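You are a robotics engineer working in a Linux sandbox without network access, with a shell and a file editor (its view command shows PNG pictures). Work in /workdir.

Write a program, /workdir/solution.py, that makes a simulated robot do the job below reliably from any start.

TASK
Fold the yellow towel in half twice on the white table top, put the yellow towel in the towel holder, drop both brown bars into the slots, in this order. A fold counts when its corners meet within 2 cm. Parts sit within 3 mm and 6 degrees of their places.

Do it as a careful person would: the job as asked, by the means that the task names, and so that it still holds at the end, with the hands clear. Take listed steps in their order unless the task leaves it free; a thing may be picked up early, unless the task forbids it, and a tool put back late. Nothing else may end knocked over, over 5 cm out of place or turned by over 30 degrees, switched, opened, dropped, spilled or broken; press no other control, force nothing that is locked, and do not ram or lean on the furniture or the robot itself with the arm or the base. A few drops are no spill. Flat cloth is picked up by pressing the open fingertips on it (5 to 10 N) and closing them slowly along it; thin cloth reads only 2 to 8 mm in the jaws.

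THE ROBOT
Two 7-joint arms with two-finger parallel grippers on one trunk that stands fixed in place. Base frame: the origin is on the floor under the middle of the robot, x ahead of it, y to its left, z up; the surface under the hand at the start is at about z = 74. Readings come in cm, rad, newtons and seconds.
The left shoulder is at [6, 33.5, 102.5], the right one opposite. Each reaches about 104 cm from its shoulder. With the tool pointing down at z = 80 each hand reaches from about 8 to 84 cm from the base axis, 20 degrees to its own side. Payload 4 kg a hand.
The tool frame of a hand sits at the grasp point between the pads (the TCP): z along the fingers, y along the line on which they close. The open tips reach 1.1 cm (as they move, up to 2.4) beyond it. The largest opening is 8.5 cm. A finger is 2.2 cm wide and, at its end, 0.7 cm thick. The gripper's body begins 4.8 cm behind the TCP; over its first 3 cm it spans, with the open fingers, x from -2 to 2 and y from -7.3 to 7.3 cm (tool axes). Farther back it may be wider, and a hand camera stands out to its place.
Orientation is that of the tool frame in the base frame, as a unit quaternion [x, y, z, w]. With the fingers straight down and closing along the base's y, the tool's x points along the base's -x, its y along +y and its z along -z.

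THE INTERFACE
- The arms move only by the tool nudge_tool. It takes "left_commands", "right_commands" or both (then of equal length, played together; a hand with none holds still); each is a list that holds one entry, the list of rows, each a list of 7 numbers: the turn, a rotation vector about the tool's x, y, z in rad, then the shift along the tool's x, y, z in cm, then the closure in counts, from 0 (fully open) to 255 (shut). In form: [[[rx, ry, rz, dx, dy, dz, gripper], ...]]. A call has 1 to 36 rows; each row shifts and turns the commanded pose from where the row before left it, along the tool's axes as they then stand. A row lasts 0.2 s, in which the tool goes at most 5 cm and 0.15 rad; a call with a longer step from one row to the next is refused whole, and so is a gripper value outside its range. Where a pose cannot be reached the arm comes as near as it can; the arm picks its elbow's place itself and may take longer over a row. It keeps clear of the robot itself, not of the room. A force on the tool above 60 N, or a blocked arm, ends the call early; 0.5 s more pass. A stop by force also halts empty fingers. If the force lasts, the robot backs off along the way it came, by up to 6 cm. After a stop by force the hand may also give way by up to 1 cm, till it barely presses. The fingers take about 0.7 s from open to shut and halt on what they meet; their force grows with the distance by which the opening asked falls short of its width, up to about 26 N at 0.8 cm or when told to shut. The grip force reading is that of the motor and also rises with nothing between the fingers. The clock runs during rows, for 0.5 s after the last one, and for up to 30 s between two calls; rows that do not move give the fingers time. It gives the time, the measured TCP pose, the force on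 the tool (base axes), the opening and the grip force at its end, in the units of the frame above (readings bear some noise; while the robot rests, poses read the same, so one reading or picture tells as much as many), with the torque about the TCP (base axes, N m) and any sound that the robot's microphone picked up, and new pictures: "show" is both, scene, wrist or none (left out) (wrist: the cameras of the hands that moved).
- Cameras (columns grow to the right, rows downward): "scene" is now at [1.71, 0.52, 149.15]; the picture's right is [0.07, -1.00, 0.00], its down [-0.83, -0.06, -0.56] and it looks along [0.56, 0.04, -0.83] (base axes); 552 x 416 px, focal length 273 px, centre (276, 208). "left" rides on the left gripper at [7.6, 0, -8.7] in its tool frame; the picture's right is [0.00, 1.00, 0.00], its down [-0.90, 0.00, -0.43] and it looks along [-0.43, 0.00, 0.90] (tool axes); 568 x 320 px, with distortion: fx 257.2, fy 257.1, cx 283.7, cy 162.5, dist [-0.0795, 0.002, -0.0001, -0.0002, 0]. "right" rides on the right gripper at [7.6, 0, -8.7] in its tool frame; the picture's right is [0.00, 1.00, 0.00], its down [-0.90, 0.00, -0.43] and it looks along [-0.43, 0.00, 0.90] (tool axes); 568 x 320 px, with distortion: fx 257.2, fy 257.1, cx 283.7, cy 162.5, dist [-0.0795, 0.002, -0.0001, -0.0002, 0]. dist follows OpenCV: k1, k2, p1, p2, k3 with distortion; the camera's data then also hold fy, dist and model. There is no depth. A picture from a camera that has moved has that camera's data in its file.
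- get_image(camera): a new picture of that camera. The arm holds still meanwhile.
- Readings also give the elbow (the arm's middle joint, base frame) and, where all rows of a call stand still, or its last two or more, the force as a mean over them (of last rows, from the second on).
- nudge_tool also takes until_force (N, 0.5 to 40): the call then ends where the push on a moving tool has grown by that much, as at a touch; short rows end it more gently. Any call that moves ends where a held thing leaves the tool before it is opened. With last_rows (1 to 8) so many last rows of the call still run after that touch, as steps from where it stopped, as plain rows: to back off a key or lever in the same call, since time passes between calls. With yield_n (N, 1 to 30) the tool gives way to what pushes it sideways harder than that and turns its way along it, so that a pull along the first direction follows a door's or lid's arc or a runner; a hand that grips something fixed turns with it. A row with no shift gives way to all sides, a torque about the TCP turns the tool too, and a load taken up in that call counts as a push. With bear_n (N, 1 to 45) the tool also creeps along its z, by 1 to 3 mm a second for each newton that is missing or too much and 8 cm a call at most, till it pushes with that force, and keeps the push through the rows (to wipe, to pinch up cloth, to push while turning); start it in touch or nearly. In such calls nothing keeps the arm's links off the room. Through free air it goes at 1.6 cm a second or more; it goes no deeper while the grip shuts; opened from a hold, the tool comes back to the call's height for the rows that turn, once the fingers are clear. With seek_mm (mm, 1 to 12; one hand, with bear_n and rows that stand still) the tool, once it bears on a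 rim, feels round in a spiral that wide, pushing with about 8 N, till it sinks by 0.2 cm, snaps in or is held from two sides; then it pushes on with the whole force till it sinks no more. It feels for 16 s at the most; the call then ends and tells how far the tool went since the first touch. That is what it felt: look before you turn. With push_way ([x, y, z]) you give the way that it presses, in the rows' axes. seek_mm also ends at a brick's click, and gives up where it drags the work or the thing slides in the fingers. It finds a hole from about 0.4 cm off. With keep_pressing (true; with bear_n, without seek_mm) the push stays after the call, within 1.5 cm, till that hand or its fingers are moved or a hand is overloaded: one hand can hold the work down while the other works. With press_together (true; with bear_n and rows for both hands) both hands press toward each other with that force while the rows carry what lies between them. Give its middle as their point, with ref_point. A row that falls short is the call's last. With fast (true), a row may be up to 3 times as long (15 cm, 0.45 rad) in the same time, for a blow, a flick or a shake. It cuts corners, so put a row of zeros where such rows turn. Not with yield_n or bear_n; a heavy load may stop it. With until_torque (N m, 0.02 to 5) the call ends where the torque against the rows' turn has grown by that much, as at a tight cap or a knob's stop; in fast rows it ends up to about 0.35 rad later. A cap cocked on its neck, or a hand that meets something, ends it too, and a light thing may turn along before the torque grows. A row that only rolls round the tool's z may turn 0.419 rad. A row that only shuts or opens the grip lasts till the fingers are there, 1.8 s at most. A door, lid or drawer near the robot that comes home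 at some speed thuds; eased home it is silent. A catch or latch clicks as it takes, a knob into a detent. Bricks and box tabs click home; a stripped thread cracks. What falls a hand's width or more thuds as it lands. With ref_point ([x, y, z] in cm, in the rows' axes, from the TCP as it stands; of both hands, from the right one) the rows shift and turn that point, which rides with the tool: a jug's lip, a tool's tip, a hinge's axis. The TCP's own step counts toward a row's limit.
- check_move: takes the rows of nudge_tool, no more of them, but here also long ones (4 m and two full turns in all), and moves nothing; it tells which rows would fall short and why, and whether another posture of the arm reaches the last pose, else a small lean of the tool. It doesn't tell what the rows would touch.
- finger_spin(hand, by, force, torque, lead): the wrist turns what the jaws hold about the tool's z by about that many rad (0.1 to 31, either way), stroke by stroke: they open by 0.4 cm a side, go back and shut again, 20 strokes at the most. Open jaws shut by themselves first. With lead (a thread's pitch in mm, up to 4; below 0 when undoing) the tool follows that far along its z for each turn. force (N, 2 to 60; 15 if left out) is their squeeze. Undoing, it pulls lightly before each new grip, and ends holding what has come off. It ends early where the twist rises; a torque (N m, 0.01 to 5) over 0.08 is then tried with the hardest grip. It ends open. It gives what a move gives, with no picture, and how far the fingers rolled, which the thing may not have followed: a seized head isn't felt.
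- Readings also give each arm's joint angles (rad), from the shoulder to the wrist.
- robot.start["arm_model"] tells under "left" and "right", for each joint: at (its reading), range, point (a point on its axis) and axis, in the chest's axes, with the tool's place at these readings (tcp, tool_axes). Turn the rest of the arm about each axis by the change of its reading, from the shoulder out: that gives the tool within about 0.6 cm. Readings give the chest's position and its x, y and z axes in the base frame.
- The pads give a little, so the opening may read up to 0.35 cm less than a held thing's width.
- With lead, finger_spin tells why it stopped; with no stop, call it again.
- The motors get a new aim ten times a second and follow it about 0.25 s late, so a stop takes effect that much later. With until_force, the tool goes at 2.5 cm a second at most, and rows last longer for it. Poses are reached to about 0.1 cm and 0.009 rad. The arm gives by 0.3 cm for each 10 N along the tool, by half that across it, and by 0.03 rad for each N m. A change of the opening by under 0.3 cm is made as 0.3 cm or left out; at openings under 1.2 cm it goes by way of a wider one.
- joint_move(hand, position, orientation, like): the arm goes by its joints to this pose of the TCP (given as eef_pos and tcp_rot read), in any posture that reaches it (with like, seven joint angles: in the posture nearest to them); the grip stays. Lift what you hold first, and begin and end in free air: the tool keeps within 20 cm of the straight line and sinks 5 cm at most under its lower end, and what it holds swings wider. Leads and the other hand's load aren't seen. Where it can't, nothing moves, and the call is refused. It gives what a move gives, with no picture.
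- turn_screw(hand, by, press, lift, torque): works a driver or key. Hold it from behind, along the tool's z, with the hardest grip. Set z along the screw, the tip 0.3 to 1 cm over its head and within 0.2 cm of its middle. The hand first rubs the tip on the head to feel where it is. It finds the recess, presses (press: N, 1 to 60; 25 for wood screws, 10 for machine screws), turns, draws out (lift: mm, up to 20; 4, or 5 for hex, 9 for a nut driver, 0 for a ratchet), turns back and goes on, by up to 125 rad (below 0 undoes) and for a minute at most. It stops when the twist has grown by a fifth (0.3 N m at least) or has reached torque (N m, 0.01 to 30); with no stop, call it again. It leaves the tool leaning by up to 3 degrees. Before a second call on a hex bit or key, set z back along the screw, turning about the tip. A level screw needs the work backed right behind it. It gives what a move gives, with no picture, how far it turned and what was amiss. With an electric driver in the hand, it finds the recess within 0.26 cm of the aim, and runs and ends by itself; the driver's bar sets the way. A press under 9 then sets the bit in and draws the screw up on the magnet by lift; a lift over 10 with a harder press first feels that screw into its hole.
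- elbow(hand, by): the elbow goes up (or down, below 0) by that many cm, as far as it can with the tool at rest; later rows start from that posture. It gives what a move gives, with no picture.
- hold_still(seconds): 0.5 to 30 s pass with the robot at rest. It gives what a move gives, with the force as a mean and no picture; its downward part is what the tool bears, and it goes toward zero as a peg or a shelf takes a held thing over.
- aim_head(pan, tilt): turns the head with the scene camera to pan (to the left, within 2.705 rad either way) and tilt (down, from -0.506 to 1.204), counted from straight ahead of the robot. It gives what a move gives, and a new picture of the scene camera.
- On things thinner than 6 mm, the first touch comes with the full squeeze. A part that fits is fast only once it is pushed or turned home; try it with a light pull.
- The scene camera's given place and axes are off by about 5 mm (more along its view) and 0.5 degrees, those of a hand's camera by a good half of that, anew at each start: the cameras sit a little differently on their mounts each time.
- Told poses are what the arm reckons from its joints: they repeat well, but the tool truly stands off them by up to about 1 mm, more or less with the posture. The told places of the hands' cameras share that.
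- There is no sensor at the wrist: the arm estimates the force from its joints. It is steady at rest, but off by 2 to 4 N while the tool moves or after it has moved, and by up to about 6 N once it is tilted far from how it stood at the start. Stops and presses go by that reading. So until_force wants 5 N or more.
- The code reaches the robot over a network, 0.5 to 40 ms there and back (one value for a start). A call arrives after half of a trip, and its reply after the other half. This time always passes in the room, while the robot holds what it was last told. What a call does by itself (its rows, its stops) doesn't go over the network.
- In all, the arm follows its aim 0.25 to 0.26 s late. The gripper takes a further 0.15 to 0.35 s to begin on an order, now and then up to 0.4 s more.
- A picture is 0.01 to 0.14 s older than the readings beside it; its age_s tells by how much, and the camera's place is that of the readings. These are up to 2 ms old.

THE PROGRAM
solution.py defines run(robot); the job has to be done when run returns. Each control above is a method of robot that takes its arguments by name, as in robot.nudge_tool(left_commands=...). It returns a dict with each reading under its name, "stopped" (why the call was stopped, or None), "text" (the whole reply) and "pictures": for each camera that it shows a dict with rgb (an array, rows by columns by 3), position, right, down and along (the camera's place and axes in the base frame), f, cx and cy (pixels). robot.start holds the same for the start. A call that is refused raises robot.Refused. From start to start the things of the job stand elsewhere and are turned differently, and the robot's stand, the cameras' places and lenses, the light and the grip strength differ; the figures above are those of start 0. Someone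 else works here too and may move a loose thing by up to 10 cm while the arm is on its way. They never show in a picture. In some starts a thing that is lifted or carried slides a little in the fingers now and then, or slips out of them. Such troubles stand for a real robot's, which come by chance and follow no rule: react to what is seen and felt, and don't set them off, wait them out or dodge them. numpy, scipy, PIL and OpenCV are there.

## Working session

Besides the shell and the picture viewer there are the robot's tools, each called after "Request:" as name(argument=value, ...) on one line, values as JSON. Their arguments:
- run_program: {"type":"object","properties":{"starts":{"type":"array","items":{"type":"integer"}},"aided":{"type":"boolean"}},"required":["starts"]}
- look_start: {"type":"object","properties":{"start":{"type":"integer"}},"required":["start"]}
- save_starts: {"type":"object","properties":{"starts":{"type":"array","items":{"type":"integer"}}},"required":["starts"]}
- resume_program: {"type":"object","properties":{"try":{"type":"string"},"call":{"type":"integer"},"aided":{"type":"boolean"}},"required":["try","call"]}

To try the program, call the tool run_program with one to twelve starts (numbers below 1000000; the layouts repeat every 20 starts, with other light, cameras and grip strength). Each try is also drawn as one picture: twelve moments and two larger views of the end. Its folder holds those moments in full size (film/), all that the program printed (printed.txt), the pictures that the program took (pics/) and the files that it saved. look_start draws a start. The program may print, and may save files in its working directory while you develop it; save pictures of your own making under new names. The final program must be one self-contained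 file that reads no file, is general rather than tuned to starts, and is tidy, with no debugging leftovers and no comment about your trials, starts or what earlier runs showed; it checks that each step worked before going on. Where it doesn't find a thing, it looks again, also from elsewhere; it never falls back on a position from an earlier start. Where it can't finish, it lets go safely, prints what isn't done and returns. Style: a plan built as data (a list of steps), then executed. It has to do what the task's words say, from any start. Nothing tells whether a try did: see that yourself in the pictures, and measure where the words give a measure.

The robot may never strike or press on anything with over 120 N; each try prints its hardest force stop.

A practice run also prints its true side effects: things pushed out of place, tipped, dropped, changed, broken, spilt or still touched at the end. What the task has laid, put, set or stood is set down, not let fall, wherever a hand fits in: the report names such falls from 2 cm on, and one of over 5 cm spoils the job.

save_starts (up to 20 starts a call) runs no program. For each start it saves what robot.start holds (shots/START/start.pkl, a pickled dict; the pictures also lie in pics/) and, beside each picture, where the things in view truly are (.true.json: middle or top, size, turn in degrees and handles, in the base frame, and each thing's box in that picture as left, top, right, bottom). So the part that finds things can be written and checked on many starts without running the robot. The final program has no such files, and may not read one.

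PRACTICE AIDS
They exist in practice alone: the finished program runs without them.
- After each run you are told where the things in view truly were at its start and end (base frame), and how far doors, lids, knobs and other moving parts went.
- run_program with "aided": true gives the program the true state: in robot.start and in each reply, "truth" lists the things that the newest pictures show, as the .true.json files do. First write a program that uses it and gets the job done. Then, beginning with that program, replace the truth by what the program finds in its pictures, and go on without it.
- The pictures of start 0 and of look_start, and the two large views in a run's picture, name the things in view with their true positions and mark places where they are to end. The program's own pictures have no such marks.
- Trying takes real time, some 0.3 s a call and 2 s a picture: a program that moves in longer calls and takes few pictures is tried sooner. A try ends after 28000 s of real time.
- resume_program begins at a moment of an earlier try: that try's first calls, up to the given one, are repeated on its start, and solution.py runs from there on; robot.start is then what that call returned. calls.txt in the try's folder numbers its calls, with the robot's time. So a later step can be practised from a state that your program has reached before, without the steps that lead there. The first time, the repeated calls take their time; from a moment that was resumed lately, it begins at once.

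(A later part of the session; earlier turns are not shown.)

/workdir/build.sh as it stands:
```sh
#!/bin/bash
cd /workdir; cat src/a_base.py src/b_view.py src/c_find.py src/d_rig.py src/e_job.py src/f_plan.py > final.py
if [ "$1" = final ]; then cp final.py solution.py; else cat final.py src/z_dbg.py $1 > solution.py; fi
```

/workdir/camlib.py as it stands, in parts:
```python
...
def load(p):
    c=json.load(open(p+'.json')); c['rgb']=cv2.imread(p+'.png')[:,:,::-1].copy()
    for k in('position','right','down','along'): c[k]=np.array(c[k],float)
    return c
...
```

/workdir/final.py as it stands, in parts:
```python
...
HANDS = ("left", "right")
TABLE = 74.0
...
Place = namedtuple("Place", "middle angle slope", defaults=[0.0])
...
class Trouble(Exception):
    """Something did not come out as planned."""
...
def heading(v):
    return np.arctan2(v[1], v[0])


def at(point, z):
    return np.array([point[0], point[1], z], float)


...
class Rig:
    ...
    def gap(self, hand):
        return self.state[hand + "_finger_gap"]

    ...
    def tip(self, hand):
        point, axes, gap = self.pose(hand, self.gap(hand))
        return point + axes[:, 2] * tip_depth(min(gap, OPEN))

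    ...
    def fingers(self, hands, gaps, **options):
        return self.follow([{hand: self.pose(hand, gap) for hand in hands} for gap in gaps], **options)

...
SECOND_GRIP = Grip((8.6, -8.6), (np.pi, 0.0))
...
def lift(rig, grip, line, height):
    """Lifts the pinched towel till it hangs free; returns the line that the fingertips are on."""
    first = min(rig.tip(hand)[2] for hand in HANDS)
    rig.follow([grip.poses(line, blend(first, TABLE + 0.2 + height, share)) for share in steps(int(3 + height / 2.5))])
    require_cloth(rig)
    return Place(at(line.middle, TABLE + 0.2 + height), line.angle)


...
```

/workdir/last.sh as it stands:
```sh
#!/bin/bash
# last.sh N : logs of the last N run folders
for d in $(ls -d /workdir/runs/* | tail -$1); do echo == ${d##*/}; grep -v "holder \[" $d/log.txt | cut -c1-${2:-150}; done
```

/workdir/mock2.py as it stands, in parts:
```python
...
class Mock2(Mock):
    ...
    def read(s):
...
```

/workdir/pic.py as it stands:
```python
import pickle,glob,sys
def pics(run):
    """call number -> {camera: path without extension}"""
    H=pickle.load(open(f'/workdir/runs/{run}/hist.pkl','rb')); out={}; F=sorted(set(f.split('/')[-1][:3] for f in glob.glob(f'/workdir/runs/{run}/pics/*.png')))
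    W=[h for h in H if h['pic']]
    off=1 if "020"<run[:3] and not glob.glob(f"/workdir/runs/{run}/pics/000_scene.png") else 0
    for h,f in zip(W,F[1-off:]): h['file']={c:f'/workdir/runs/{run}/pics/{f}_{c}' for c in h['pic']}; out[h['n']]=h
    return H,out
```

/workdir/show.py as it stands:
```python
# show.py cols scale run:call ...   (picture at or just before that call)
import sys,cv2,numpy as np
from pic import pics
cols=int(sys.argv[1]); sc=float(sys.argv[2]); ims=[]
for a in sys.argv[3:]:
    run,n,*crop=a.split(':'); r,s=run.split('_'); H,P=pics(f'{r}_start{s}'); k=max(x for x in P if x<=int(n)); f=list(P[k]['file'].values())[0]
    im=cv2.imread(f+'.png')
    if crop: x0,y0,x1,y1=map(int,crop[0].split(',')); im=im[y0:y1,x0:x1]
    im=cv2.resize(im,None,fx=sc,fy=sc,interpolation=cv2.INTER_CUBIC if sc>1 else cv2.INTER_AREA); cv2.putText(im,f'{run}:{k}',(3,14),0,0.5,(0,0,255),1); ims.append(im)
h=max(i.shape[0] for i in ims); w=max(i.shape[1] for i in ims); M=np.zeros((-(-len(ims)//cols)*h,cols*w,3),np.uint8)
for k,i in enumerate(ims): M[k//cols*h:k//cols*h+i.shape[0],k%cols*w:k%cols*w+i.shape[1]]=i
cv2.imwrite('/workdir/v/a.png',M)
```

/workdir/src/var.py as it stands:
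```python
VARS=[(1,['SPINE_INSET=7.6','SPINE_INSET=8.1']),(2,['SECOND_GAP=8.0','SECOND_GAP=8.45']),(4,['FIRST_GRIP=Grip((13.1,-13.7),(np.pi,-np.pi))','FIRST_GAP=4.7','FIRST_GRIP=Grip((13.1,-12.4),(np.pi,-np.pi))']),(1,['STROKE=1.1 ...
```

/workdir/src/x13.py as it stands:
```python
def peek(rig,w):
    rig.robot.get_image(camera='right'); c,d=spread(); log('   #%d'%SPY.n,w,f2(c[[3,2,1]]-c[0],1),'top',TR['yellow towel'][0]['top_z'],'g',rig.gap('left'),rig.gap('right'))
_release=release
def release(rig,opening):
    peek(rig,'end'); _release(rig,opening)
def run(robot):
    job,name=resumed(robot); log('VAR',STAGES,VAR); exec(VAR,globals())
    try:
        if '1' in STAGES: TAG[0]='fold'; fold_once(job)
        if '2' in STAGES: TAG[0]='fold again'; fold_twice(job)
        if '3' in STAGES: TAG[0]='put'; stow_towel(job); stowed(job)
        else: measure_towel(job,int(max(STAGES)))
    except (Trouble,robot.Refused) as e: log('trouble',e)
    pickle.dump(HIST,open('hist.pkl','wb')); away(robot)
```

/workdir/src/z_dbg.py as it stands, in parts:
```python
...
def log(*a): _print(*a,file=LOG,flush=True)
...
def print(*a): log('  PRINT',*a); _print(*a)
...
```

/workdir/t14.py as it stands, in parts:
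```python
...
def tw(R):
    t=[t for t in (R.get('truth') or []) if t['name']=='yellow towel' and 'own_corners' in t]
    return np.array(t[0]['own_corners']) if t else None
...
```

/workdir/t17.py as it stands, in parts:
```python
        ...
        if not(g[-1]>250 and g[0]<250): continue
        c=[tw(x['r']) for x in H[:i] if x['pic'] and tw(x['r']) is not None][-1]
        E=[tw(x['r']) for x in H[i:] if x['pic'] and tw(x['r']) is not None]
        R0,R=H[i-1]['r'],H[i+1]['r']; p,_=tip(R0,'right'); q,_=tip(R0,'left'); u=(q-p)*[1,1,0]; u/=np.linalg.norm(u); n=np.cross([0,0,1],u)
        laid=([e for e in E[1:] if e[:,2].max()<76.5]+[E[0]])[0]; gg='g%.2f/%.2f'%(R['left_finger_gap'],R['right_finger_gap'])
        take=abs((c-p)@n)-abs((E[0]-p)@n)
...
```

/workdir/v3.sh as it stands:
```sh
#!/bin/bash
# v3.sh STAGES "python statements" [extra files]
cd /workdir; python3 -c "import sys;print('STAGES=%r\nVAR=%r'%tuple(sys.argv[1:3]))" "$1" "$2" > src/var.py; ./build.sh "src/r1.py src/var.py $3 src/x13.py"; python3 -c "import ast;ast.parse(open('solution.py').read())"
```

```bash
cd /workdir && python3 - <<'E'
s=open('t17.py').read()
s=s.replace("laid=([e for e in E[1:] if e[:,2].max()<76.5]+[E[0]])[0]","laid=([e for e in E[1:] if e[:,2].max()<76.5 and np.linalg.norm(e-E[0],axis=1).max()>5]+[E[0]])[0]")
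s=s.replace("        c=[tw(x['r'])","        if h['r'].get('stopped'): print('      (stop)'); continue\n        c=[tw(x['r'])")
open('t17.py','w').write(s)
E
python3 t17.py 067 | grep -v "F1\|T  in" | cut -c1-175 | sed 's/FIRST_GRIP=Grip//;s/,(np.pi,-np.pi))//;s/; STROKE=1.1//'; grep -h "hang" runs/067_start6[038]/log.txt
```

```text
067_start60 VAR SPINE_INSET=7.6; SECOND_GAP=8.0; ((13.1,-13.7)
    F2 lat R  0.17/ 0.05 L  0.17 in 2.3/1.6 g0.55/0.49 take [3.9 4.0 3.9 3.6] y [0.2 -0.2 -1.6] x [0.7 0.6 0.3] M 1.8
      (stop)
067_start61 VAR SPINE_INSET=8.1; SECOND_GAP=8.0; ((13.1,-13.7)
      (stop)
      (stop)
    F2 lat R  0.46/ 0.30 L  0.46 in 2.5/2.1 g0.44/0.60 take [3.7 3.6 3.5 2.8] y [0.5 0.0 -0.6] x [0.3 0.2 -0.3] M 1.3
067_start62 VAR SPINE_INSET=7.6; SECOND_GAP=8.45; ((13.1,-13.7)
    F2 lat R  0.14/-0.01 L  0.14 in 2.3/1.7 g0.48/0.64 take [4.0 3.6 3.5 4.0] y [0.0 1.2 0.5] x [0.4 1.3 1.0] M 1.8
067_start63 VAR SPINE_INSET=8.1; SECOND_GAP=8.45; ((13.1,-13.7)
    F2 lat R -0.00/-0.11 L -0.00 in 2.1/1.7 g0.68/0.68 take [3.9 4.2 4.2 3.6] y [1.8 -0.3 -0.7] x [1.1 -0.2 -0.6] M 3.0
    F2 lat R  0.25/-0.13 L  0.25 in 2.5/1.9 g0.60/0.55 take [3.5 3.9 3.8 3.1] y [1.8 -0.3 -0.7] x [1.1 -0.2 -0.6] M 3.0
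067_start64 VAR SPINE_INSET=7.6; SECOND_GAP=8.0; FIRST_GAP=4.7
    F2 lat R  0.37/-0.36 L  0.37 in 2.2/1.9 g0.36/0.76 take [3.5 3.6 3.3 3.3] y [1.6 1.0 0.4] x [0.9 0.5 0.0] M 1.8
067_start65 VAR SPINE_INSET=8.1; SECOND_GAP=8.0; FIRST_GAP=4.7
    F2 lat R -0.12/-0.22 L -0.12 in 2.3/1.9 g0.52/0.55 take [3.1 3.1 3.2 2.9] y [0.1 -0.3 -0.9] x [0.5 0.7 0.4] M 1.1
067_start66 VAR SPINE_INSET=7.6; SECOND_GAP=8.45; FIRST_GAP=4.7
    F2 lat R -0.13/-0.26 L -0.13 in 2.2/1.1 g0.37/0.53 take [3.5 4.2 4.2 3.4] y [0.5 -1.6 -2.0] x [1.0 1.5 0.5] M 2.5
067_start67 VAR SPINE_INSET=8.1; SECOND_GAP=8.45; FIRST_GAP=4.7
    F2 lat R -0.06/-0.48 L -0.06 in 2.2/1.1 g0.40/0.40 take [3.2 4.2 3.9 2.7] y [0.7 -22.3 -22.6] x [2.3 0.3 -0.2] M 23.4
    F2 lat R  0.48/-0.39 L  0.48 in 1.7/0.2 g0.72/0.40 take [3.6 3.5 3.5 3.3] y [1.2 -21.7 -22.4] x [2.8 1.0 0.4] M 23.7
    F2 lat R  0.56/-0.38 L  0.56 in 1.7/0.0 g0.68/1.00 take [3.5 3.7 3.5 3.5] y [1.2 -21.6 -22.1] x [2.9 1.6 0.9] M 23.4
067_start68 VAR SPINE_INSET=7.6; SECOND_GAP=8.0; ((13.1,-12.4)
    F2 lat R  0.26/ 0.25 L  0.26 in 2.3/1.5 g0.47/0.43 take [3.1 3.3 3.4 2.6] y [1.5 0.0 -1.0] x [3.7 0.9 0.3] M 4.2
067_start69 VAR SPINE_INSET=8.1; SECOND_GAP=8.0; ((13.1,-12.4)
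      (stop)
    F2 lat R  0.10/ 0.04 L  0.10 in 2.5/1.8 g1.08/0.48 take [3.2 3.2 3.3 3.0] y [0.2 -0.2 -0.7] x [0.6 2.0 1.5] M 2.0
067_start70 VAR SPINE_INSET=7.6; SECOND_GAP=8.45; ((13.1,-12.4)
    F2 lat R  0.01/-0.09 L  0.01 in 2.3/1.8 g0.68/0.40 take [4.4 4.4 4.4 3.4] y [1.9 0.8 0.2] x [1.6 0.3 -0.3] M 2.6
    F2 lat R  0.61/-0.12 L  0.61 in 2.3/1.6 g1.04/0.65 take [3.1 4.1 4.1 3.2] y [1.9 0.8 0.2] x [1.6 0.3 -0.3] M 2.6
067_start71 VAR SPINE_INSET=8.1; SECOND_GAP=8.45; ((13.1,-12.4)
      (stop)
      (stop)
      (stop)
    F2 lat R  0.73/ 0.65 L  0.73 in 2.6/2.0 g0.68/0.53 take [3.5 4.6 4.5 3.5] y [0.1 0.5 0.4] x [0.4 1.1 0.7] M 1.3
   #34 hang [[-0.3,-0.5,0.1],[-29.7,-0.3,1.1],[-29.9,-0.1,0.9]] gaps 0.23 0.23 31.3 31.2
   #58 hang [[0.8,0.4,-0.2],[0.8,-22.1,-0.2],[0.3,-22.3,0.0]] gaps 0.49 0.49 3.0 30.5
   #60 hang [[0.4,0.0,-0.4],[0.8,-1.3,-0.3],[0.1,-1.5,-0.2]] gaps 0.49 0.49 3.5 31.2
   #84 hang [[0.8,0.3,-1.7],[0.7,0.1,-1.7],[0.0,-0.1,-0.3]] gaps 0.61 0.67 10.0 10.8
   #34 hang [[-0.3,-0.5,0.0],[-29.2,-5.9,0.2],[-29.3,-5.7,0.1]] gaps 0.25 0.25 28.7 28.9
   #58 hang [[0.6,0.5,-0.1],[1.1,-20.6,-0.1],[0.6,-20.9,0.1]] gaps 0.65 0.4 7.2 29.3
   #86 hang [[0.8,1.2,-0.1],[0.5,-20.1,-0.1],[0.1,-20.3,0.1]] gaps 0.35 0.53 28.8 3.2
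   #88 hang [[1.0,0.0,-1.9],[0.1,-1.2,0.0],[-0.5,-1.5,0.0]] gaps 0.35 0.53 28.8 3.1
   #112 hang [[1.8,0.4,-2.6],[0.7,-0.2,-1.3],[1.0,-2.4,-0.5]] gaps 0.72 0.75 22.7 26.3
   #34 hang [[-0.3,-0.7,0.0],[-29.7,-0.5,0.7],[-29.8,-0.3,0.6]] gaps 0.25 0.25 33.0 33.0
   #58 hang [[0.9,0.8,-0.1],[0.8,-23.2,-0.1],[0.1,-23.5,0.0]] gaps 0.43 0.43 5.7 6.1
   #60 hang [[2.4,-1.0,-3.3],[0.9,-1.8,-0.1],[0.4,-1.9,0.1]] gaps 0.43 0.43 5.3 5.8
```

```bash
cd /workdir && cat > t27.py <<'E'
import sys,pickle,glob,numpy as np
from t14 import tw,tip
def M(e): return np.linalg.norm(e[:,None]-e[None],axis=2).max()
for run in sys.argv[1:]:
  for d in sorted(glob.glob(f'runs/{run}_start*'),key=lambda d:int(d.split('start')[1])):
    H=pickle.load(open(d+'/hist.pkl','rb'))
    for i,h in enumerate(H):
        k=h['kw']
        if not(k.get('bear_n') and 'left_commands' in k and 'right_commands' in k) or 'again' not in h['tag'] or h['r'].get('stopped'): continue
        g=[r[6] for r in k['left_commands'][0]]
        if not(g[-1]>250 and g[0]<250): continue
        E=[tw(x['r']) for x in H[i:] if x['pic'] and tw(x['r']) is not None]
        laid=([e for e in E[1:] if e[:,2].max()<76.5 and np.linalg.norm(e-E[0],axis=1).max()>5]+[E[0]])[0]
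        N=[x['r'] for x in H[i:i+8] if x['name']=='nudge_tool'][:4]
        print(d[5:].replace('start',''),' | '.join(' '.join('%.2f/%2.0f'%(r[s+'_finger_gap'],r[s+'_grasp_force']) for r in N) for s in('left','right')),'M %.1f'%M(laid))
E
python3 t27.py 029 056 061 067
```

```text
029_20 0.40/22 0.40/21 0.40/21 0.40/22 | 0.44/22 0.44/22 0.44/22 0.44/22 M 1.1
029_21 0.37/13 0.37/12 0.37/12 0.37/12 | 0.39/42 0.39/42 0.39/42 0.39/42 M 1.4
029_22 0.38/ 3 0.38/ 3 0.26/20 0.26/20 | 0.45/20 0.45/20 0.45/20 0.45/20 M 1.2
029_23 0.32/44 0.32/44 0.32/44 0.32/44 | 0.44/44 0.44/44 0.44/44 0.44/44 M 1.3
029_24 0.27/ 9 0.27/ 9 0.27/ 8 0.27/ 8 | 0.24/12 0.24/12 0.24/12 0.24/12 M 21.4
029_25 0.39/20 0.39/20 0.39/21 0.39/21 | 0.39/ 5 0.39/ 4 0.39/ 3 0.39/ 4 M 2.6
029_26 0.43/13 0.43/14 0.43/14 0.43/13 | 0.41/44 0.41/43 0.41/44 0.41/43 M 1.3
029_27 0.33/42 0.33/43 0.33/42 0.33/43 | 0.41/43 0.41/43 0.41/43 0.41/43 M 1.1
029_28 0.29/ 6 0.29/ 6 0.29/ 6 0.29/ 6 | 0.44/27 0.44/27 0.44/27 0.44/27 M 0.8
029_29 0.28/10 0.28/ 9 0.28/ 9 0.28/ 9 | 0.35/12 0.33/12 0.33/11 0.33/12 M 4.7
029_30 0.28/ 7 0.28/ 7 0.28/ 6 0.28/ 7 | 0.24/12 0.24/12 0.24/11 0.24/12 M 27.0
029_31 0.44/12 0.44/12 0.44/11 0.44/11 | 0.39/44 0.39/44 0.39/44 0.39/44 M 1.1
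056_32 0.39/ 9 0.39/ 8 0.39/ 8 0.39/ 8 | 0.37/ 9 0.37/ 9 0.37/ 9 0.37/ 8 M 1.7
056_33 0.39/ 4 0.39/ 4 0.23/20 0.23/21 | 0.44/ 4 0.44/ 4 0.36/ 2 0.36/ 3 M 1.0
056_34 0.28/15 0.23/15 0.23/15 0.23/15 | 0.48/ 9 0.48/ 9 0.48/ 9 0.48/ 9 M 1.3
056_35 0.36/32 0.36/31 0.36/32 0.36/32 | 0.36/10 0.36/ 9 0.36/ 9 0.36/10 M 2.1
056_36 0.86/15 0.86/15 0.22/27 0.22/27 | 0.32/ 3 0.32/ 3 0.25/27 0.25/27 M 20.4
056_37 0.33/40 0.33/40 0.33/39 0.33/39 | 0.37/ 8 0.37/ 9 0.37/ 9 0.37/ 8 M 2.4
056_38 0.38/ 6 0.38/ 5 0.24/33 0.24/33 | 0.32/33 0.32/33 0.32/33 0.32/33 M 2.7
056_39 0.44/11 0.44/11 0.44/11 0.44/12 | 0.37/10 0.37/ 9 0.37/10 0.37/10 M 1.8
056_44 0.29/ 8 0.29/ 8 0.29/ 8 0.29/ 9 | 0.29/ 7 0.29/ 7 0.29/ 7 0.29/ 7 M 15.3
056_45 0.50/ 8 0.50/ 8 0.47/ 8 0.32/30 | 0.83/29 0.25/11 0.25/12 0.25/12 M 14.0
056_49 0.23/45 0.23/45 0.20/44 0.20/45 | 0.39/ 6 0.35/ 6 0.35/ 5 0.35/ 5 M 2.3
056_50 0.35/ 8 0.35/ 9 0.35/ 7 0.35/ 8 | 0.25/39 0.25/39 0.20/39 0.20/39 M 14.1
061_32 0.32/32 0.32/32 0.32/32 0.32/32 | 0.48/32 0.48/32 0.48/32 0.48/31 M 1.6
061_33 0.52/ 3 0.47/ 3 0.47/ 2 0.47/ 2 | 0.52/ 2 0.52/ 2 0.39/21 0.39/21 M 4.5
061_35 0.20/32 0.20/32 0.20/32 0.20/32 | 0.65/14 0.65/14 0.48/31 0.48/32 M 1.5
061_36 0.61/ 5 0.61/ 5 0.32/27 0.32/27 | 0.47/27 0.47/27 0.47/27 0.47/27 M 1.1
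061_38 0.53/ 8 0.53/ 8 0.53/ 6 0.53/ 6 | 0.59/ 4 0.59/ 4 0.59/ 4 0.59/ 4 M 1.2
061_39 0.53/ 8 0.48/ 6 0.28/44 0.28/44 | 0.53/12 0.53/13 0.48/12 0.48/12 M 1.6
061_45 0.43/ 5 0.43/ 5 0.40/ 3 0.40/ 4 | 0.76/12 0.76/12 0.47/30 0.47/30 M 1.7
061_49 0.47/ 8 0.47/ 8 0.47/ 7 0.47/ 7 | 0.59/ 8 0.47/ 4 0.35/44 0.35/45 M 4.0
061_50 0.35/16 0.35/17 0.35/16 0.35/17 | 1.12/36 1.07/36 1.07/36 1.07/36 M 2.6
067_60 0.55/ 6 0.55/ 6 0.49/ 3 0.49/ 4 | 0.49/31 0.49/31 0.49/30 0.49/31 M 1.8
067_61 0.44/20 0.44/20 0.36/20 0.36/19 | 0.60/ 5 0.60/ 5 0.48/20 0.48/20 M 1.3
067_62 0.48/ 7 0.48/ 6 0.48/ 6 0.48/ 6 | 0.64/ 6 0.64/ 6 0.58/ 5 0.58/ 5 M 1.8
067_63 0.68/ 9 0.68/ 8 0.65/ 7 0.65/ 8 | 0.68/ 4 0.68/ 5 0.40/29 0.40/29 M 3.0
067_63 0.60/ 4 0.60/ 3 0.35/29 0.35/29 | 0.55/ 4 0.55/ 4 0.53/ 3 0.53/ 3 M 3.0
067_64 0.36/31 0.36/31 0.36/31 0.36/31 | 0.76/11 0.76/11 0.65/ 7 0.65/ 7 M 1.8
067_65 0.52/ 5 0.52/ 5 0.49/ 4 0.49/ 4 | 0.55/ 6 0.55/ 7 0.55/ 7 0.55/ 6 M 1.1
067_66 0.37/35 0.37/35 0.37/35 0.37/35 | 0.53/21 0.53/21 0.47/20 0.47/21 M 2.5
067_67 0.40/23 0.40/22 0.40/22 0.40/22 | 0.40/36 0.40/36 0.40/36 0.40/36 M 23.4
067_67 0.72/ 5 0.72/ 5 0.40/35 0.40/36 | 0.40/36 0.40/36 0.40/36 0.40/36 M 23.7
067_67 0.68/ 6 0.68/ 6 0.60/ 5 0.60/ 4 | 1.00/29 1.00/29 0.96/28 0.96/28 M 23.4
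067_68 0.47/ 7 0.47/ 7 0.43/ 6 0.43/ 5 | 0.43/ 6 0.43/ 6 0.43/ 6 0.43/ 6 M 4.2
067_69 1.08/24 1.08/24 1.08/24 1.08/24 | 0.48/24 0.48/23 0.48/24 0.48/24 M 2.0
067_70 0.68/ 9 0.68/ 8 0.65/ 7 0.65/ 7 | 0.40/44 0.40/44 0.40/44 0.40/44 M 2.6
067_70 1.04/39 1.04/39 1.04/39 1.04/39 | 0.65/17 0.65/18 0.59/16 0.59/16 M 2.6
067_71 0.68/ 8 0.68/ 8 0.59/ 6 0.59/ 6 | 0.53/22 0.53/22 0.53/22 0.53/22 M 1.3
```

```bash
cd /workdir && grep -h "gaps\|hang" runs/067_start6[0358]/log.txt | cut -c1-40 | tr '\n' ' '; python3 show.py 3 1.5 067_65:56:134,100,434,320 067_65:58:134,100,434,320 067_65:60:134,100,434,320 067_68:56:134,100,434,320 067_68:58:134,100,434,320 067_68:60:134,100,434,320 067_63:56:134,100,434,320 067_63:58:134,100,434,320 067_60:56:134,100,434,320
```

```text
   #32 gaps 0.49 0.23 4.3 30.8    #34 hang [[-0.3,-0.5,0.1],[-29.7,-0.3    #56 gaps 0.55 0.49 5.5 31.0    #58 hang [[0.8,0.4,-0.2],[0.8,-22.1,-    #60 hang [[0.4,0.0,-0.4],[0.8,-1.3,-0    #82 gaps 0.64 0.67 10.8 11.1    #84 hang [[0.8,0.3,-1.7],[0.7,0.1,-1.    #32 gaps 0.47 0.25 2.7 29.4    #34 hang [[-0.3,-0.5,0.0],[-29.2,-5.9    #56 gaps 0.68 0.68 8.5 5.0    #58 hang [[0.6,0.5,-0.1],[1.1,-20.6,-    #84 gaps 0.6 0.55 3.2 4.3    #86 hang [[0.8,1.2,-0.1],[0.5,-20.1,-    #88 hang [[1.0,0.0,-1.9],[0.1,-1.2,0.    #110 gaps 0.75 0.85 24.1 28.3    #112 hang [[1.8,0.4,-2.6],[0.7,-0.2,-    #32 gaps 0.23 0.23 35.3 35.7    #34 hang [[-0.2,-0.6,0.0],[-29.6,-0.1    #56 gaps 0.52 0.55 4.7 7.1    #58 hang [[0.4,0.1,-0.1],[0.9,-23.0,-    #60 hang [[0.2,-0.1,-0.3],[0.6,-1.4,-    #82 gaps 0.72 0.81 22.4 33.0    #84 hang [[0.4,-0.1,-0.2],[0.6,-0.3,-    #32 gaps 0.25 0.25 32.5 33.2    #34 hang [[-0.3,-0.7,0.0],[-29.7,-0.5    #56 gaps 0.47 0.43 7.2 6.2    #58 hang [[0.9,0.8,-0.1],[0.8,-23.2,-    #60 hang [[2.4,-1.0,-3.3],[0.9,-1.8,- 
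```

View /workdir/v/a.png

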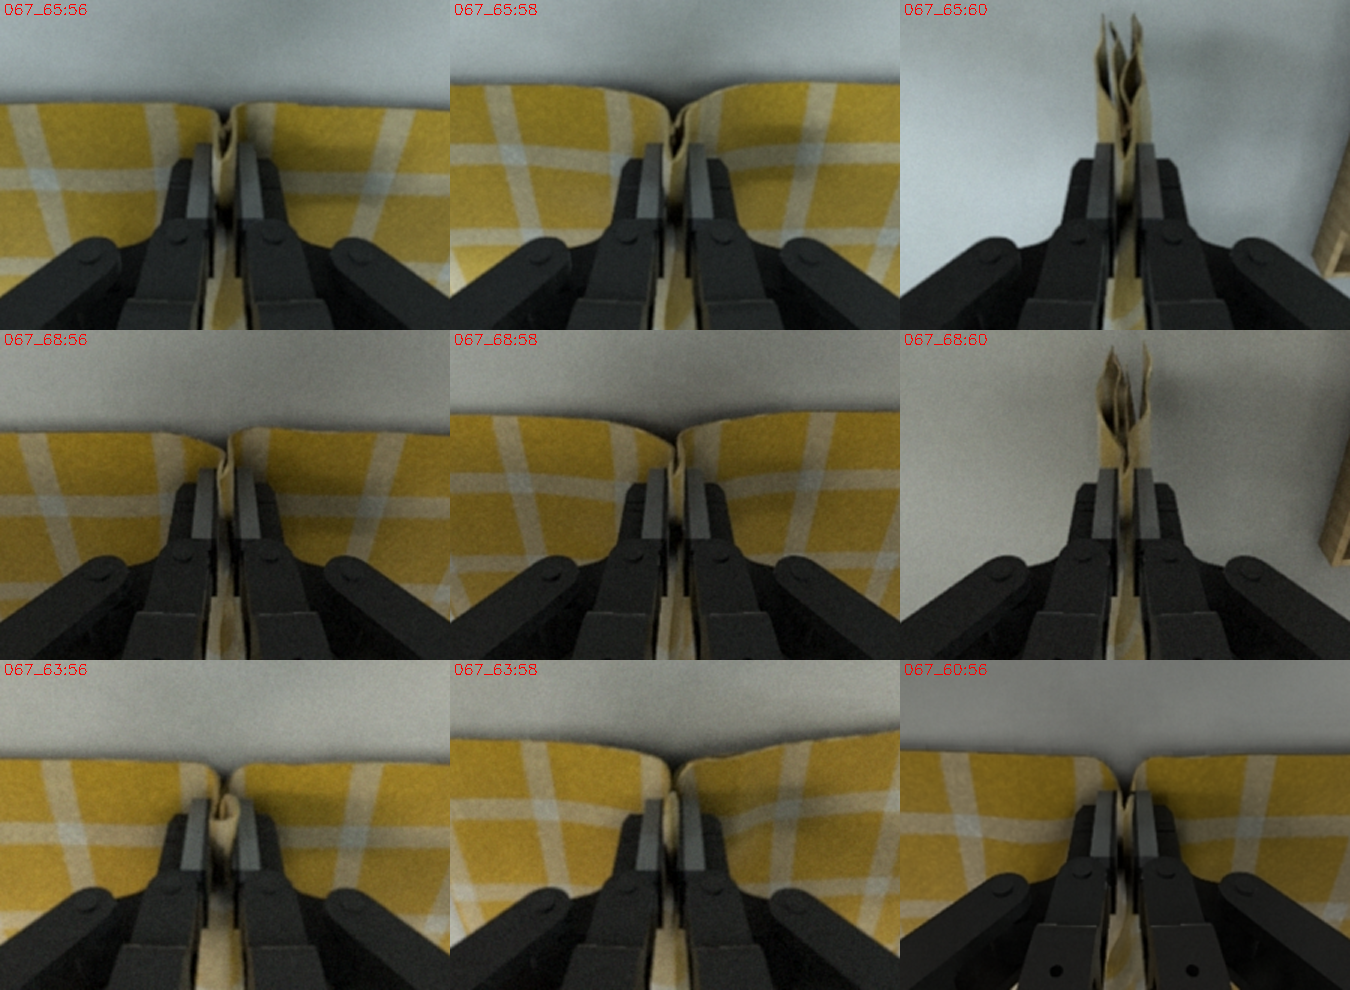

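```bash
cd /workdir && cat src/x8.py src/x9.py src/x10.py | cut -c1-230
```

```text
D.update(ein=3.95,out=1.1,b=9.0,tilt=20,endz=1.0,over=0.,erel=5.0,hin=2.15,rows=26,hold=0.,stroke=0,span=8.6,s0=-1.5,s1=3.5,sz=1.0,dx=0.)
def peek(rig,w):
    rig.robot.get_image(camera='right'); c,d=spread(); log('   #%d'%SPY.n,w,f2(c[[3,2,1]]-c[0],1),'c0',f2(c[0],1),'top',TR['yellow towel'][0]['top_z'],'g',rig.gap('left'),rig.gap('right'))
def fold_twice(job):
    rig=job.rig; W=dict(D,**V.get(2,{})); grip=SECOND_GRIP._replace(hold=W['hold'],spans=(W['span'],-W['span']))
    far_left, near_left, near_right, far_right = corners = measure_towel(job, 1)
    angle = heading(far_right - near_right); u,n=way(angle),way(angle+QUARTER)
    start=near_right+u*(W['hin']-grip.spans[1])+n*W['ein']
    pinch_spine(job,grip,Place(start,angle),corners,W['ein']+W['out']); peek(rig,'shut')
    angle2=heading(far_left-near_left)
    end=near_left+way(angle2)*(W['hin']+W['dx']-grip.spans[1])-way(angle2+QUARTER)*(3.75-W['over'])
    start=start-n*0.3
    def pose(s):
        k=(1-np.cos(np.pi*s))/2; t=W['tilt']*np.interp(s,[0,0.2,0.8,1],[0,-1,1,1])
        return grip.poses(Place(blend(start,end,k),blend(angle,angle2,k)),TABLE+blend(0.3,W['endz'],s)+W['b']*np.sin(np.pi*s),tilts=(t,t),toward=n)
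    S=steps(W['rows']); 
    rig.follow([pose(s) for s in S[:5]]); peek(rig,'low')
    rig.follow([pose(s) for s in S[5:]]); peek(rig,'end')
    rig.fingers(HANDS,[1.9,W['erel']]); peek(rig,'open')
    def at_(d,z,g,t=0): return grip.poses(Place(end+way(angle2+QUARTER)*d,angle2),TABLE+z,g,tilts=(t,t),toward=n)
    if not W['stroke']: rig.shift(HANDS,Z*10,W['erel']); job.towel=job.towel+n*7.5; return
    rig.follow([at_(0,4.5,W['erel']),at_(W['s0'],4.5,0.01),at_(W['s0'],4.5,0.01),at_(W['s0'],4.5,0.01),at_(W['s0'],4.5,0.01)],1.5); peek(rig,'open')
    rig.follow([at_(W['s0'],W['sz'],0.01),at_(W['s1'],W['sz'],0.01)],0.5); peek(rig,'swept')
    rig.shift(HANDS,Z*10,0); job.towel=job.towel+n*7.5
def hover(job, poses, corners):
    job.rig.move(poses); log('   hover',cloth_areas(job.rig.look("left"), corners, 2.0))
def fold_once(job):
    rig=job.rig; grip=SECOND_GRIP._replace(spans=(13.1,-13.1))
    far_left, near_left, near_right, far_right = corners = measure_towel(job, 1 if 0 else 0)
    rig.seat('right',np.array([36.,-30,95]),0.0)
    angle = heading(far_left - near_left); u,n=way(angle),way(angle+QUARTER)
    line=Place((far_left+near_left)/2-n*1.9,angle)
    pinch(job,grip,line,corners,4.2); peek(rig,'shut')
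    rig.shift(HANDS,Z*2,0); rig.shift(HANDS,-Z*1.5,0)
    rig.fingers(HANDS,[2,8.5]); peek(rig,'open'); rig.shift(HANDS,Z*6,8.5); peek(rig,'open')
    rig.state=rig.robot.hold_still(seconds=8); peek(rig,'open')
def run(robot):
    global SPY
    SPY=Spy(robot); job=Job(SPY); rig=job.rig
    def P(h,x,y,yaw,lx,ty,g):
        ax=turn(X*np.radians(-ty))@turn(Y*np.radians(lx))@turn(Z*np.radians(yaw))@DOWN
        return {h:Pose(np.array([x,y,95.])-ax[:,2]*tip_depth(g),ax,g)}
    rig.seat('right',np.array([30,-20,95.]),0.0); 
    for yawl,g,cases in ((0,4.2,[(0,0,0,0),(0,-10,0,0),(0,-20,0,0)]),(180,0.3,[(0,0,0,1.3),(0,-15,0,1.3),(0,-25,0,1.3),(10,-25,0,1.3),(0,-15,15,1.3),(0,-15,25,1.3),(0,0,35,2.2),(0,0,45,2.2)])):
        rig.seat('left',np.array([50,0,95.]),np.radians(yawl),g,swivel=SWIVEL_OUT)
        for ll,lr,ty,d in cases:
          try:
            rig.move(P('right',28,-d,0,lr,-ty,g)); rig.move(P('left',50,0,yawl,ll,ty,g))
            rig.move(P('right',34 if yawl else 30,-d,0,lr,-ty,g))
            rig.move(P('right',50,-d,0,lr,-ty,g),0.5,until_force=6)
            t=rig.state['text']; log((yawl,ll,lr,ty,d),f2(rig.tip('left')-rig.tip('right'),1),rig.state['stopped'],[l[:140] for l in t.split('\n') if 'row' in l or 'arm' in l][:2]); robot.get_image(camera='scene')
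            rig.move(P('right',28,-d,0,lr,-ty,g))
          except Exception as e: log((yawl,ll,lr,ty,d),'ERR',e)
    away(robot)
```

```bash
cd /workdir && sed -n 50,58p runs/067_start68/calls.txt; sed -n 50,58p runs/067_start63/calls.txt | tr '\n' ' '; python3 mkres2.py 067_68:55 067_63:55 061_33:55 061_49:55 > src/r1.py; cat > src/x17.py <<'E'
def held_line(rig):
    l,r=rig.tip('left'),rig.tip('right'); return Place(at((l+r)/2,TABLE),heading(l-r))
def g(rig,w): log('   peek',w,' '.join('%.2f/%.0f'%(rig.gap(h),rig.state[h+'_grasp_force']) for h in HANDS),rig.state['stopped'] or '')
def fold_twice(job):
    rig=job.rig; line=held_line(rig); g(rig,'start')
    for o in ORD:
        rig.fingers(HANDS,[o]*2,until_force=40); g(rig,o)
    peek(rig,'peek')
    for z in (2,16):
        lift(rig,SECOND_GRIP,line,z)
    raise Trouble('x')
E
./v3.sh 2 "ORD=[0.35,0,0.35,0]" src/x17.py
```

```text
50 93.1 s hold_still
51 93.1 s get_image
52 95.3 s nudge_tool
53 97.5 s nudge_tool
54 107.2 s nudge_tool
55 108.9 s nudge_tool
56 108.9 s get_image
57 110.0 s nudge_tool
58 110.0 s get_image
50 97.7 s hold_still 51 97.7 s get_image 52 100.0 s nudge_tool 53 102.1 s nudge_tool 54 116.2 s nudge_tool 55 117.9 s nudge_tool 56 117.9 s get_image 57 119.5 s nudge_tool 58 119.5 s get_image 
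```

Request:
resume_program(try="067_start68", call=55, aided=true)

```text
start 68: the program ran to its end; ended at 130 s after 11 calls; force stops 0; side effects: yellow towel is still touched; picture: runs/068_start68/film.png
truly, at the start (base frame, cm): yellow towel middle [45.0, -6.5, 74.1], its own corners [[59.6, 14.3, 74.1], [30.4, 14.3, 74.1], [30.4, -27.1, 74.1], [59.7, -27.4, 74.1]], 99% lying open; white table top top [58.5, -26.5, 74.0], turned 90.0 degrees; towel holder top [44.0, 30.5, 74.8], turned 90.0 degrees; holder bar middle [45.9, -32.8, 75.0], turned 1.0 degrees; holder bar middle [51.3, -44.0, 75.0], turned 168.0 degrees; towel holder middle [44.0, 30.5, 77.0], turned -90.0 degrees; teal mailer left inner wall middle [38.5, -48.8, 74.1], turned to 0.0 degrees (shut 90.0, open 0.0); teal mailer left wall top middle [38.5, -51.7, 74.1], turned to 0.0 degrees (shut 90.0, open 0.0); teal mailer left back ear middle [46.4, -55.4, 74.1], turned to 0.0 degrees (shut 90.0, open 0.0); teal mailer left outer wall middle [38.5, -54.7, 74.1], turned to -0.0 degrees (shut 90.0, open 0.0); teal mailer left lid wing middle [54.6, -56.6, 74.1], turned to 0.0 degrees (shut 90.0, open 0.0)
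truly, at the end (base frame, cm): yellow towel middle [54.5, -22.6, 84.0], its own corners [[50.2, -16.5, 85.2], [52.3, -20.0, 83.8], [52.6, -19.5, 83.4], [53.8, -17.3, 80.9]], 9% lying open; white table top top [58.5, -26.5, 74.0], turned 90.0 degrees; towel holder top [44.0, 30.5, 74.8], turned 90.0 degrees; holder bar middle [45.9, -33.0, 75.0], turned 0.0 degrees; holder bar middle [51.3, -44.0, 75.0], turned 168.0 degrees; teal mailer left inner wall middle [38.5, -48.8, 74.1], turned to 0.0 degrees (shut 90.0, open 0.0); teal mailer left wall top middle [38.5, -51.7, 74.1], turned to 0.0 degrees (shut 90.0, open 0.0); teal mailer left back ear middle [46.4, -55.4, 74.1], turned to 0.0 degrees (shut 90.0, open 0.0); towel holder middle [44.0, 30.5, 77.0], turned -90.0 degrees; teal mailer left lid wing middle [54.6, -56.6, 74.1], turned to 0.0 degrees (shut 90.0, open 0.0); teal mailer left outer wall middle [38.5, -54.7, 74.1], turned to -0.0 degrees (shut 90.0, open 0.0); teal mailer left front ear middle [30.6, -55.4, 74.1], turned to -0.0 degrees (shut 90.0, open 0.0)
truly, parts that move: teal mailer left inner wall turns from 90 (shut) to 0 (open) degrees: 0 at the start, 0 to 0 on the way, 0 at the end; teal mailer left wall top turns from 90 (shut) to 0 (open) degrees: 0 at the start, 0 to 0 on the way, 0 at the end; teal mailer left back ear turns from 90 (shut) to 0 (open) degrees: 0 at the start, 0 to 0 on the way, 0 at the end; teal mailer left outer wall turns from 90 (shut) to 0 (open) degrees: -0 at the start, -0 to -0 on the way, -0 at the end; teal mailer left lid wing turns from 90 (shut) to 0 (open) degrees: 0 at the start, 0 to 0 on the way, 0 at the end; teal mailer left front ear turns from 90 (shut) to 0 (open) degrees: -0 at the start, -0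 to -0 on the way, -0 at the end; teal mailer front wall turns from 90 (shut) to 0 (open) degrees: 0 at the start, 0 to 0 on the way, 0 at the end; teal mailer back wall turns from 90 (shut) to 0 (open) degrees: -0 at the start, -0 to -0 on the way, -0 at the end
```

```bash
cd /workdir && ./last.sh 1
```

```text
== 068_start68
067_68:55
VAR 2 ORD=[0.35,0,0.35,0]
   peek start 0.47/7 0.43/6 
   peek 0.35 0.43/6 0.43/6 
   peek 0 0.43/6 0.43/6 
   peek 0.35 0.43/6 0.43/6 
   peek 0 0.43/6 0.43/6 
   #5 peek [[0.6,0.4,-0.2],[0.6,-23.4,-0.2],[0.0,-23.6,-0.1]] top 77.6 g 0.43 0.43
   #7 hang [[0.8,0.7,-0.1],[0.5,-23.2,-0.1],[-0.2,-23.4,0.0]] gaps 0.43 0.43 5.9 5.8
   #9 hang [[2.3,-1.3,-3.3],[0.9,-1.7,-0.1],[0.3,-1.8,0.0]] gaps 0.43 0.43 5.6 5.5
trouble x
end stopped (left hand): the held thing left the tool; the commanded pose is now the measured one
```

```bash
cd /workdir && ./v3.sh 2 "ORD=[1.3,0,0]" src/x17.py
```

```text
(no output)
```

Request:
resume_program(try="067_start68", call=55, aided=true)

```text
start 68: the program ran to its end; ended at 125 s after 10 calls; force stops 0; side effects: yellow towel is still touched; picture: runs/069_start68/film.png
truly, at the start (base frame, cm): yellow towel middle [45.0, -6.5, 74.1], its own corners [[59.6, 14.3, 74.1], [30.4, 14.3, 74.1], [30.4, -27.1, 74.1], [59.7, -27.4, 74.1]], 99% lying open; white table top top [58.5, -26.5, 74.0], turned 90.0 degrees; towel holder top [44.0, 30.5, 74.8], turned 90.0 degrees; holder bar middle [45.9, -32.8, 75.0], turned 1.0 degrees; holder bar middle [51.3, -44.0, 75.0], turned 168.0 degrees; towel holder middle [44.0, 30.5, 77.0], turned -90.0 degrees; teal mailer left inner wall middle [38.5, -48.8, 74.1], turned to 0.0 degrees (shut 90.0, open 0.0); teal mailer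 left wall top middle [38.5, -51.7, 74.1], turned to 0.0 degrees (shut 90.0, open 0.0); teal mailer left back ear middle [46.4, -55.4, 74.1], turned to 0.0 degrees (shut 90.0, open 0.0); teal mailer left outer wall middle [38.5, -54.7, 74.1], turned to -0.0 degrees (shut 90.0, open 0.0); teal mailer left lid wing middle [54.6, -56.6, 74.1], turned to 0.0 degrees (shut 90.0, open 0.0)
truly, at the end (base frame, cm): yellow towel middle [52.0, -18.1, 88.2], its own corners [[47.0, -24.6, 83.0], [49.5, -25.5, 82.5], [49.1, -25.3, 82.4], [50.4, -25.0, 79.2]], 7% lying open; towel holder top [44.0, 30.5, 74.8], turned 90.0 degrees; holder bar middle [45.9, -32.8, 75.0], turned 1.0 degrees; holder bar middle [51.3, -44.0, 75.0], turned 168.0 degrees; teal mailer left inner wall middle [38.5, -48.8, 74.1], turned to 0.0 degrees (shut 90.0, open 0.0); teal mailer left wall top middle [38.5, -51.7, 74.1], turned to 0.0 degrees (shut 90.0, open 0.0); teal mailer left back ear middle [46.4, -55.4, 74.1], turned to 0.0 degrees (shut 90.0, open 0.0); teal mailer left lid wing middle [54.6, -56.6, 74.1], turned to 0.0 degrees (shut 90.0, open 0.0); teal mailer left outer wall middle [38.5, -54.7, 74.1], turned to -0.0 degrees (shut 90.0, open 0.0); teal mailer left front ear middle [30.6, -55.4, 74.1], turned to -0.0 degrees (shut 90.0, open 0.0); towel holder middle [44.0, 30.5, 77.0], turned -90.0 degrees
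truly, parts that move: teal mailer left inner wall turns from 90 (shut) to 0 (open) degrees: 0 at the start, 0 to 0 on the way, 0 at the end; teal mailer left wall top turns from 90 (shut) to 0 (open) degrees: 0 at the start, 0 to 0 on the way, 0 at the end; teal mailer left back ear turns from 90 (shut) to 0 (open) degrees: 0 at the start, 0 to 0 on the way, 0 at the end; teal mailer left outer wall turns from 90 (shut) to 0 (open) degrees: -0 at the start, -0 to -0 on the way, -0 at the end; teal mailer left lid wing turns from 90 (shut) to 0 (open) degrees: 0 at the start, 0 to 0 on the way, 0 at the end; teal mailer left front ear turns from 90 (shut) to 0 (open) degrees: -0 at the start, -0 to -0 on the way, -0 at the end
```

```bash
cd /workdir && ./last.sh 1; ls runs/069_start68/pics | head
```

```text
== 069_start68
067_68:55
VAR 2 ORD=[1.3,0,0]
   peek start 0.47/7 0.43/6 
   peek 1.3 1.37/0 1.33/0 
   peek 0 0.32/33 0.43/6 
   peek 0 0.32/33 0.43/5 
   #4 peek [[0.8,0.9,-0.1],[0.5,-23.7,-0.1],[-0.1,-23.9,0.0]] top 77.5 g 0.32 0.43
   #6 hang [[1.1,1.2,-0.1],[0.4,-23.2,-0.1],[-0.3,-23.4,0.0]] gaps 0.32 0.43 32.4 5.3
   #8 hang [[2.6,-0.2,-3.1],[0.7,-2.1,0.0],[-0.1,-2.1,0.1]] gaps 0.32 0.43 32.9 4.6
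trouble x
end stopped (left hand): the arm was blocked; the commanded pose is now the measured one
076_right.json
076_right.png
078_right.json
078_right.png
080_right.json
080_right.png
```

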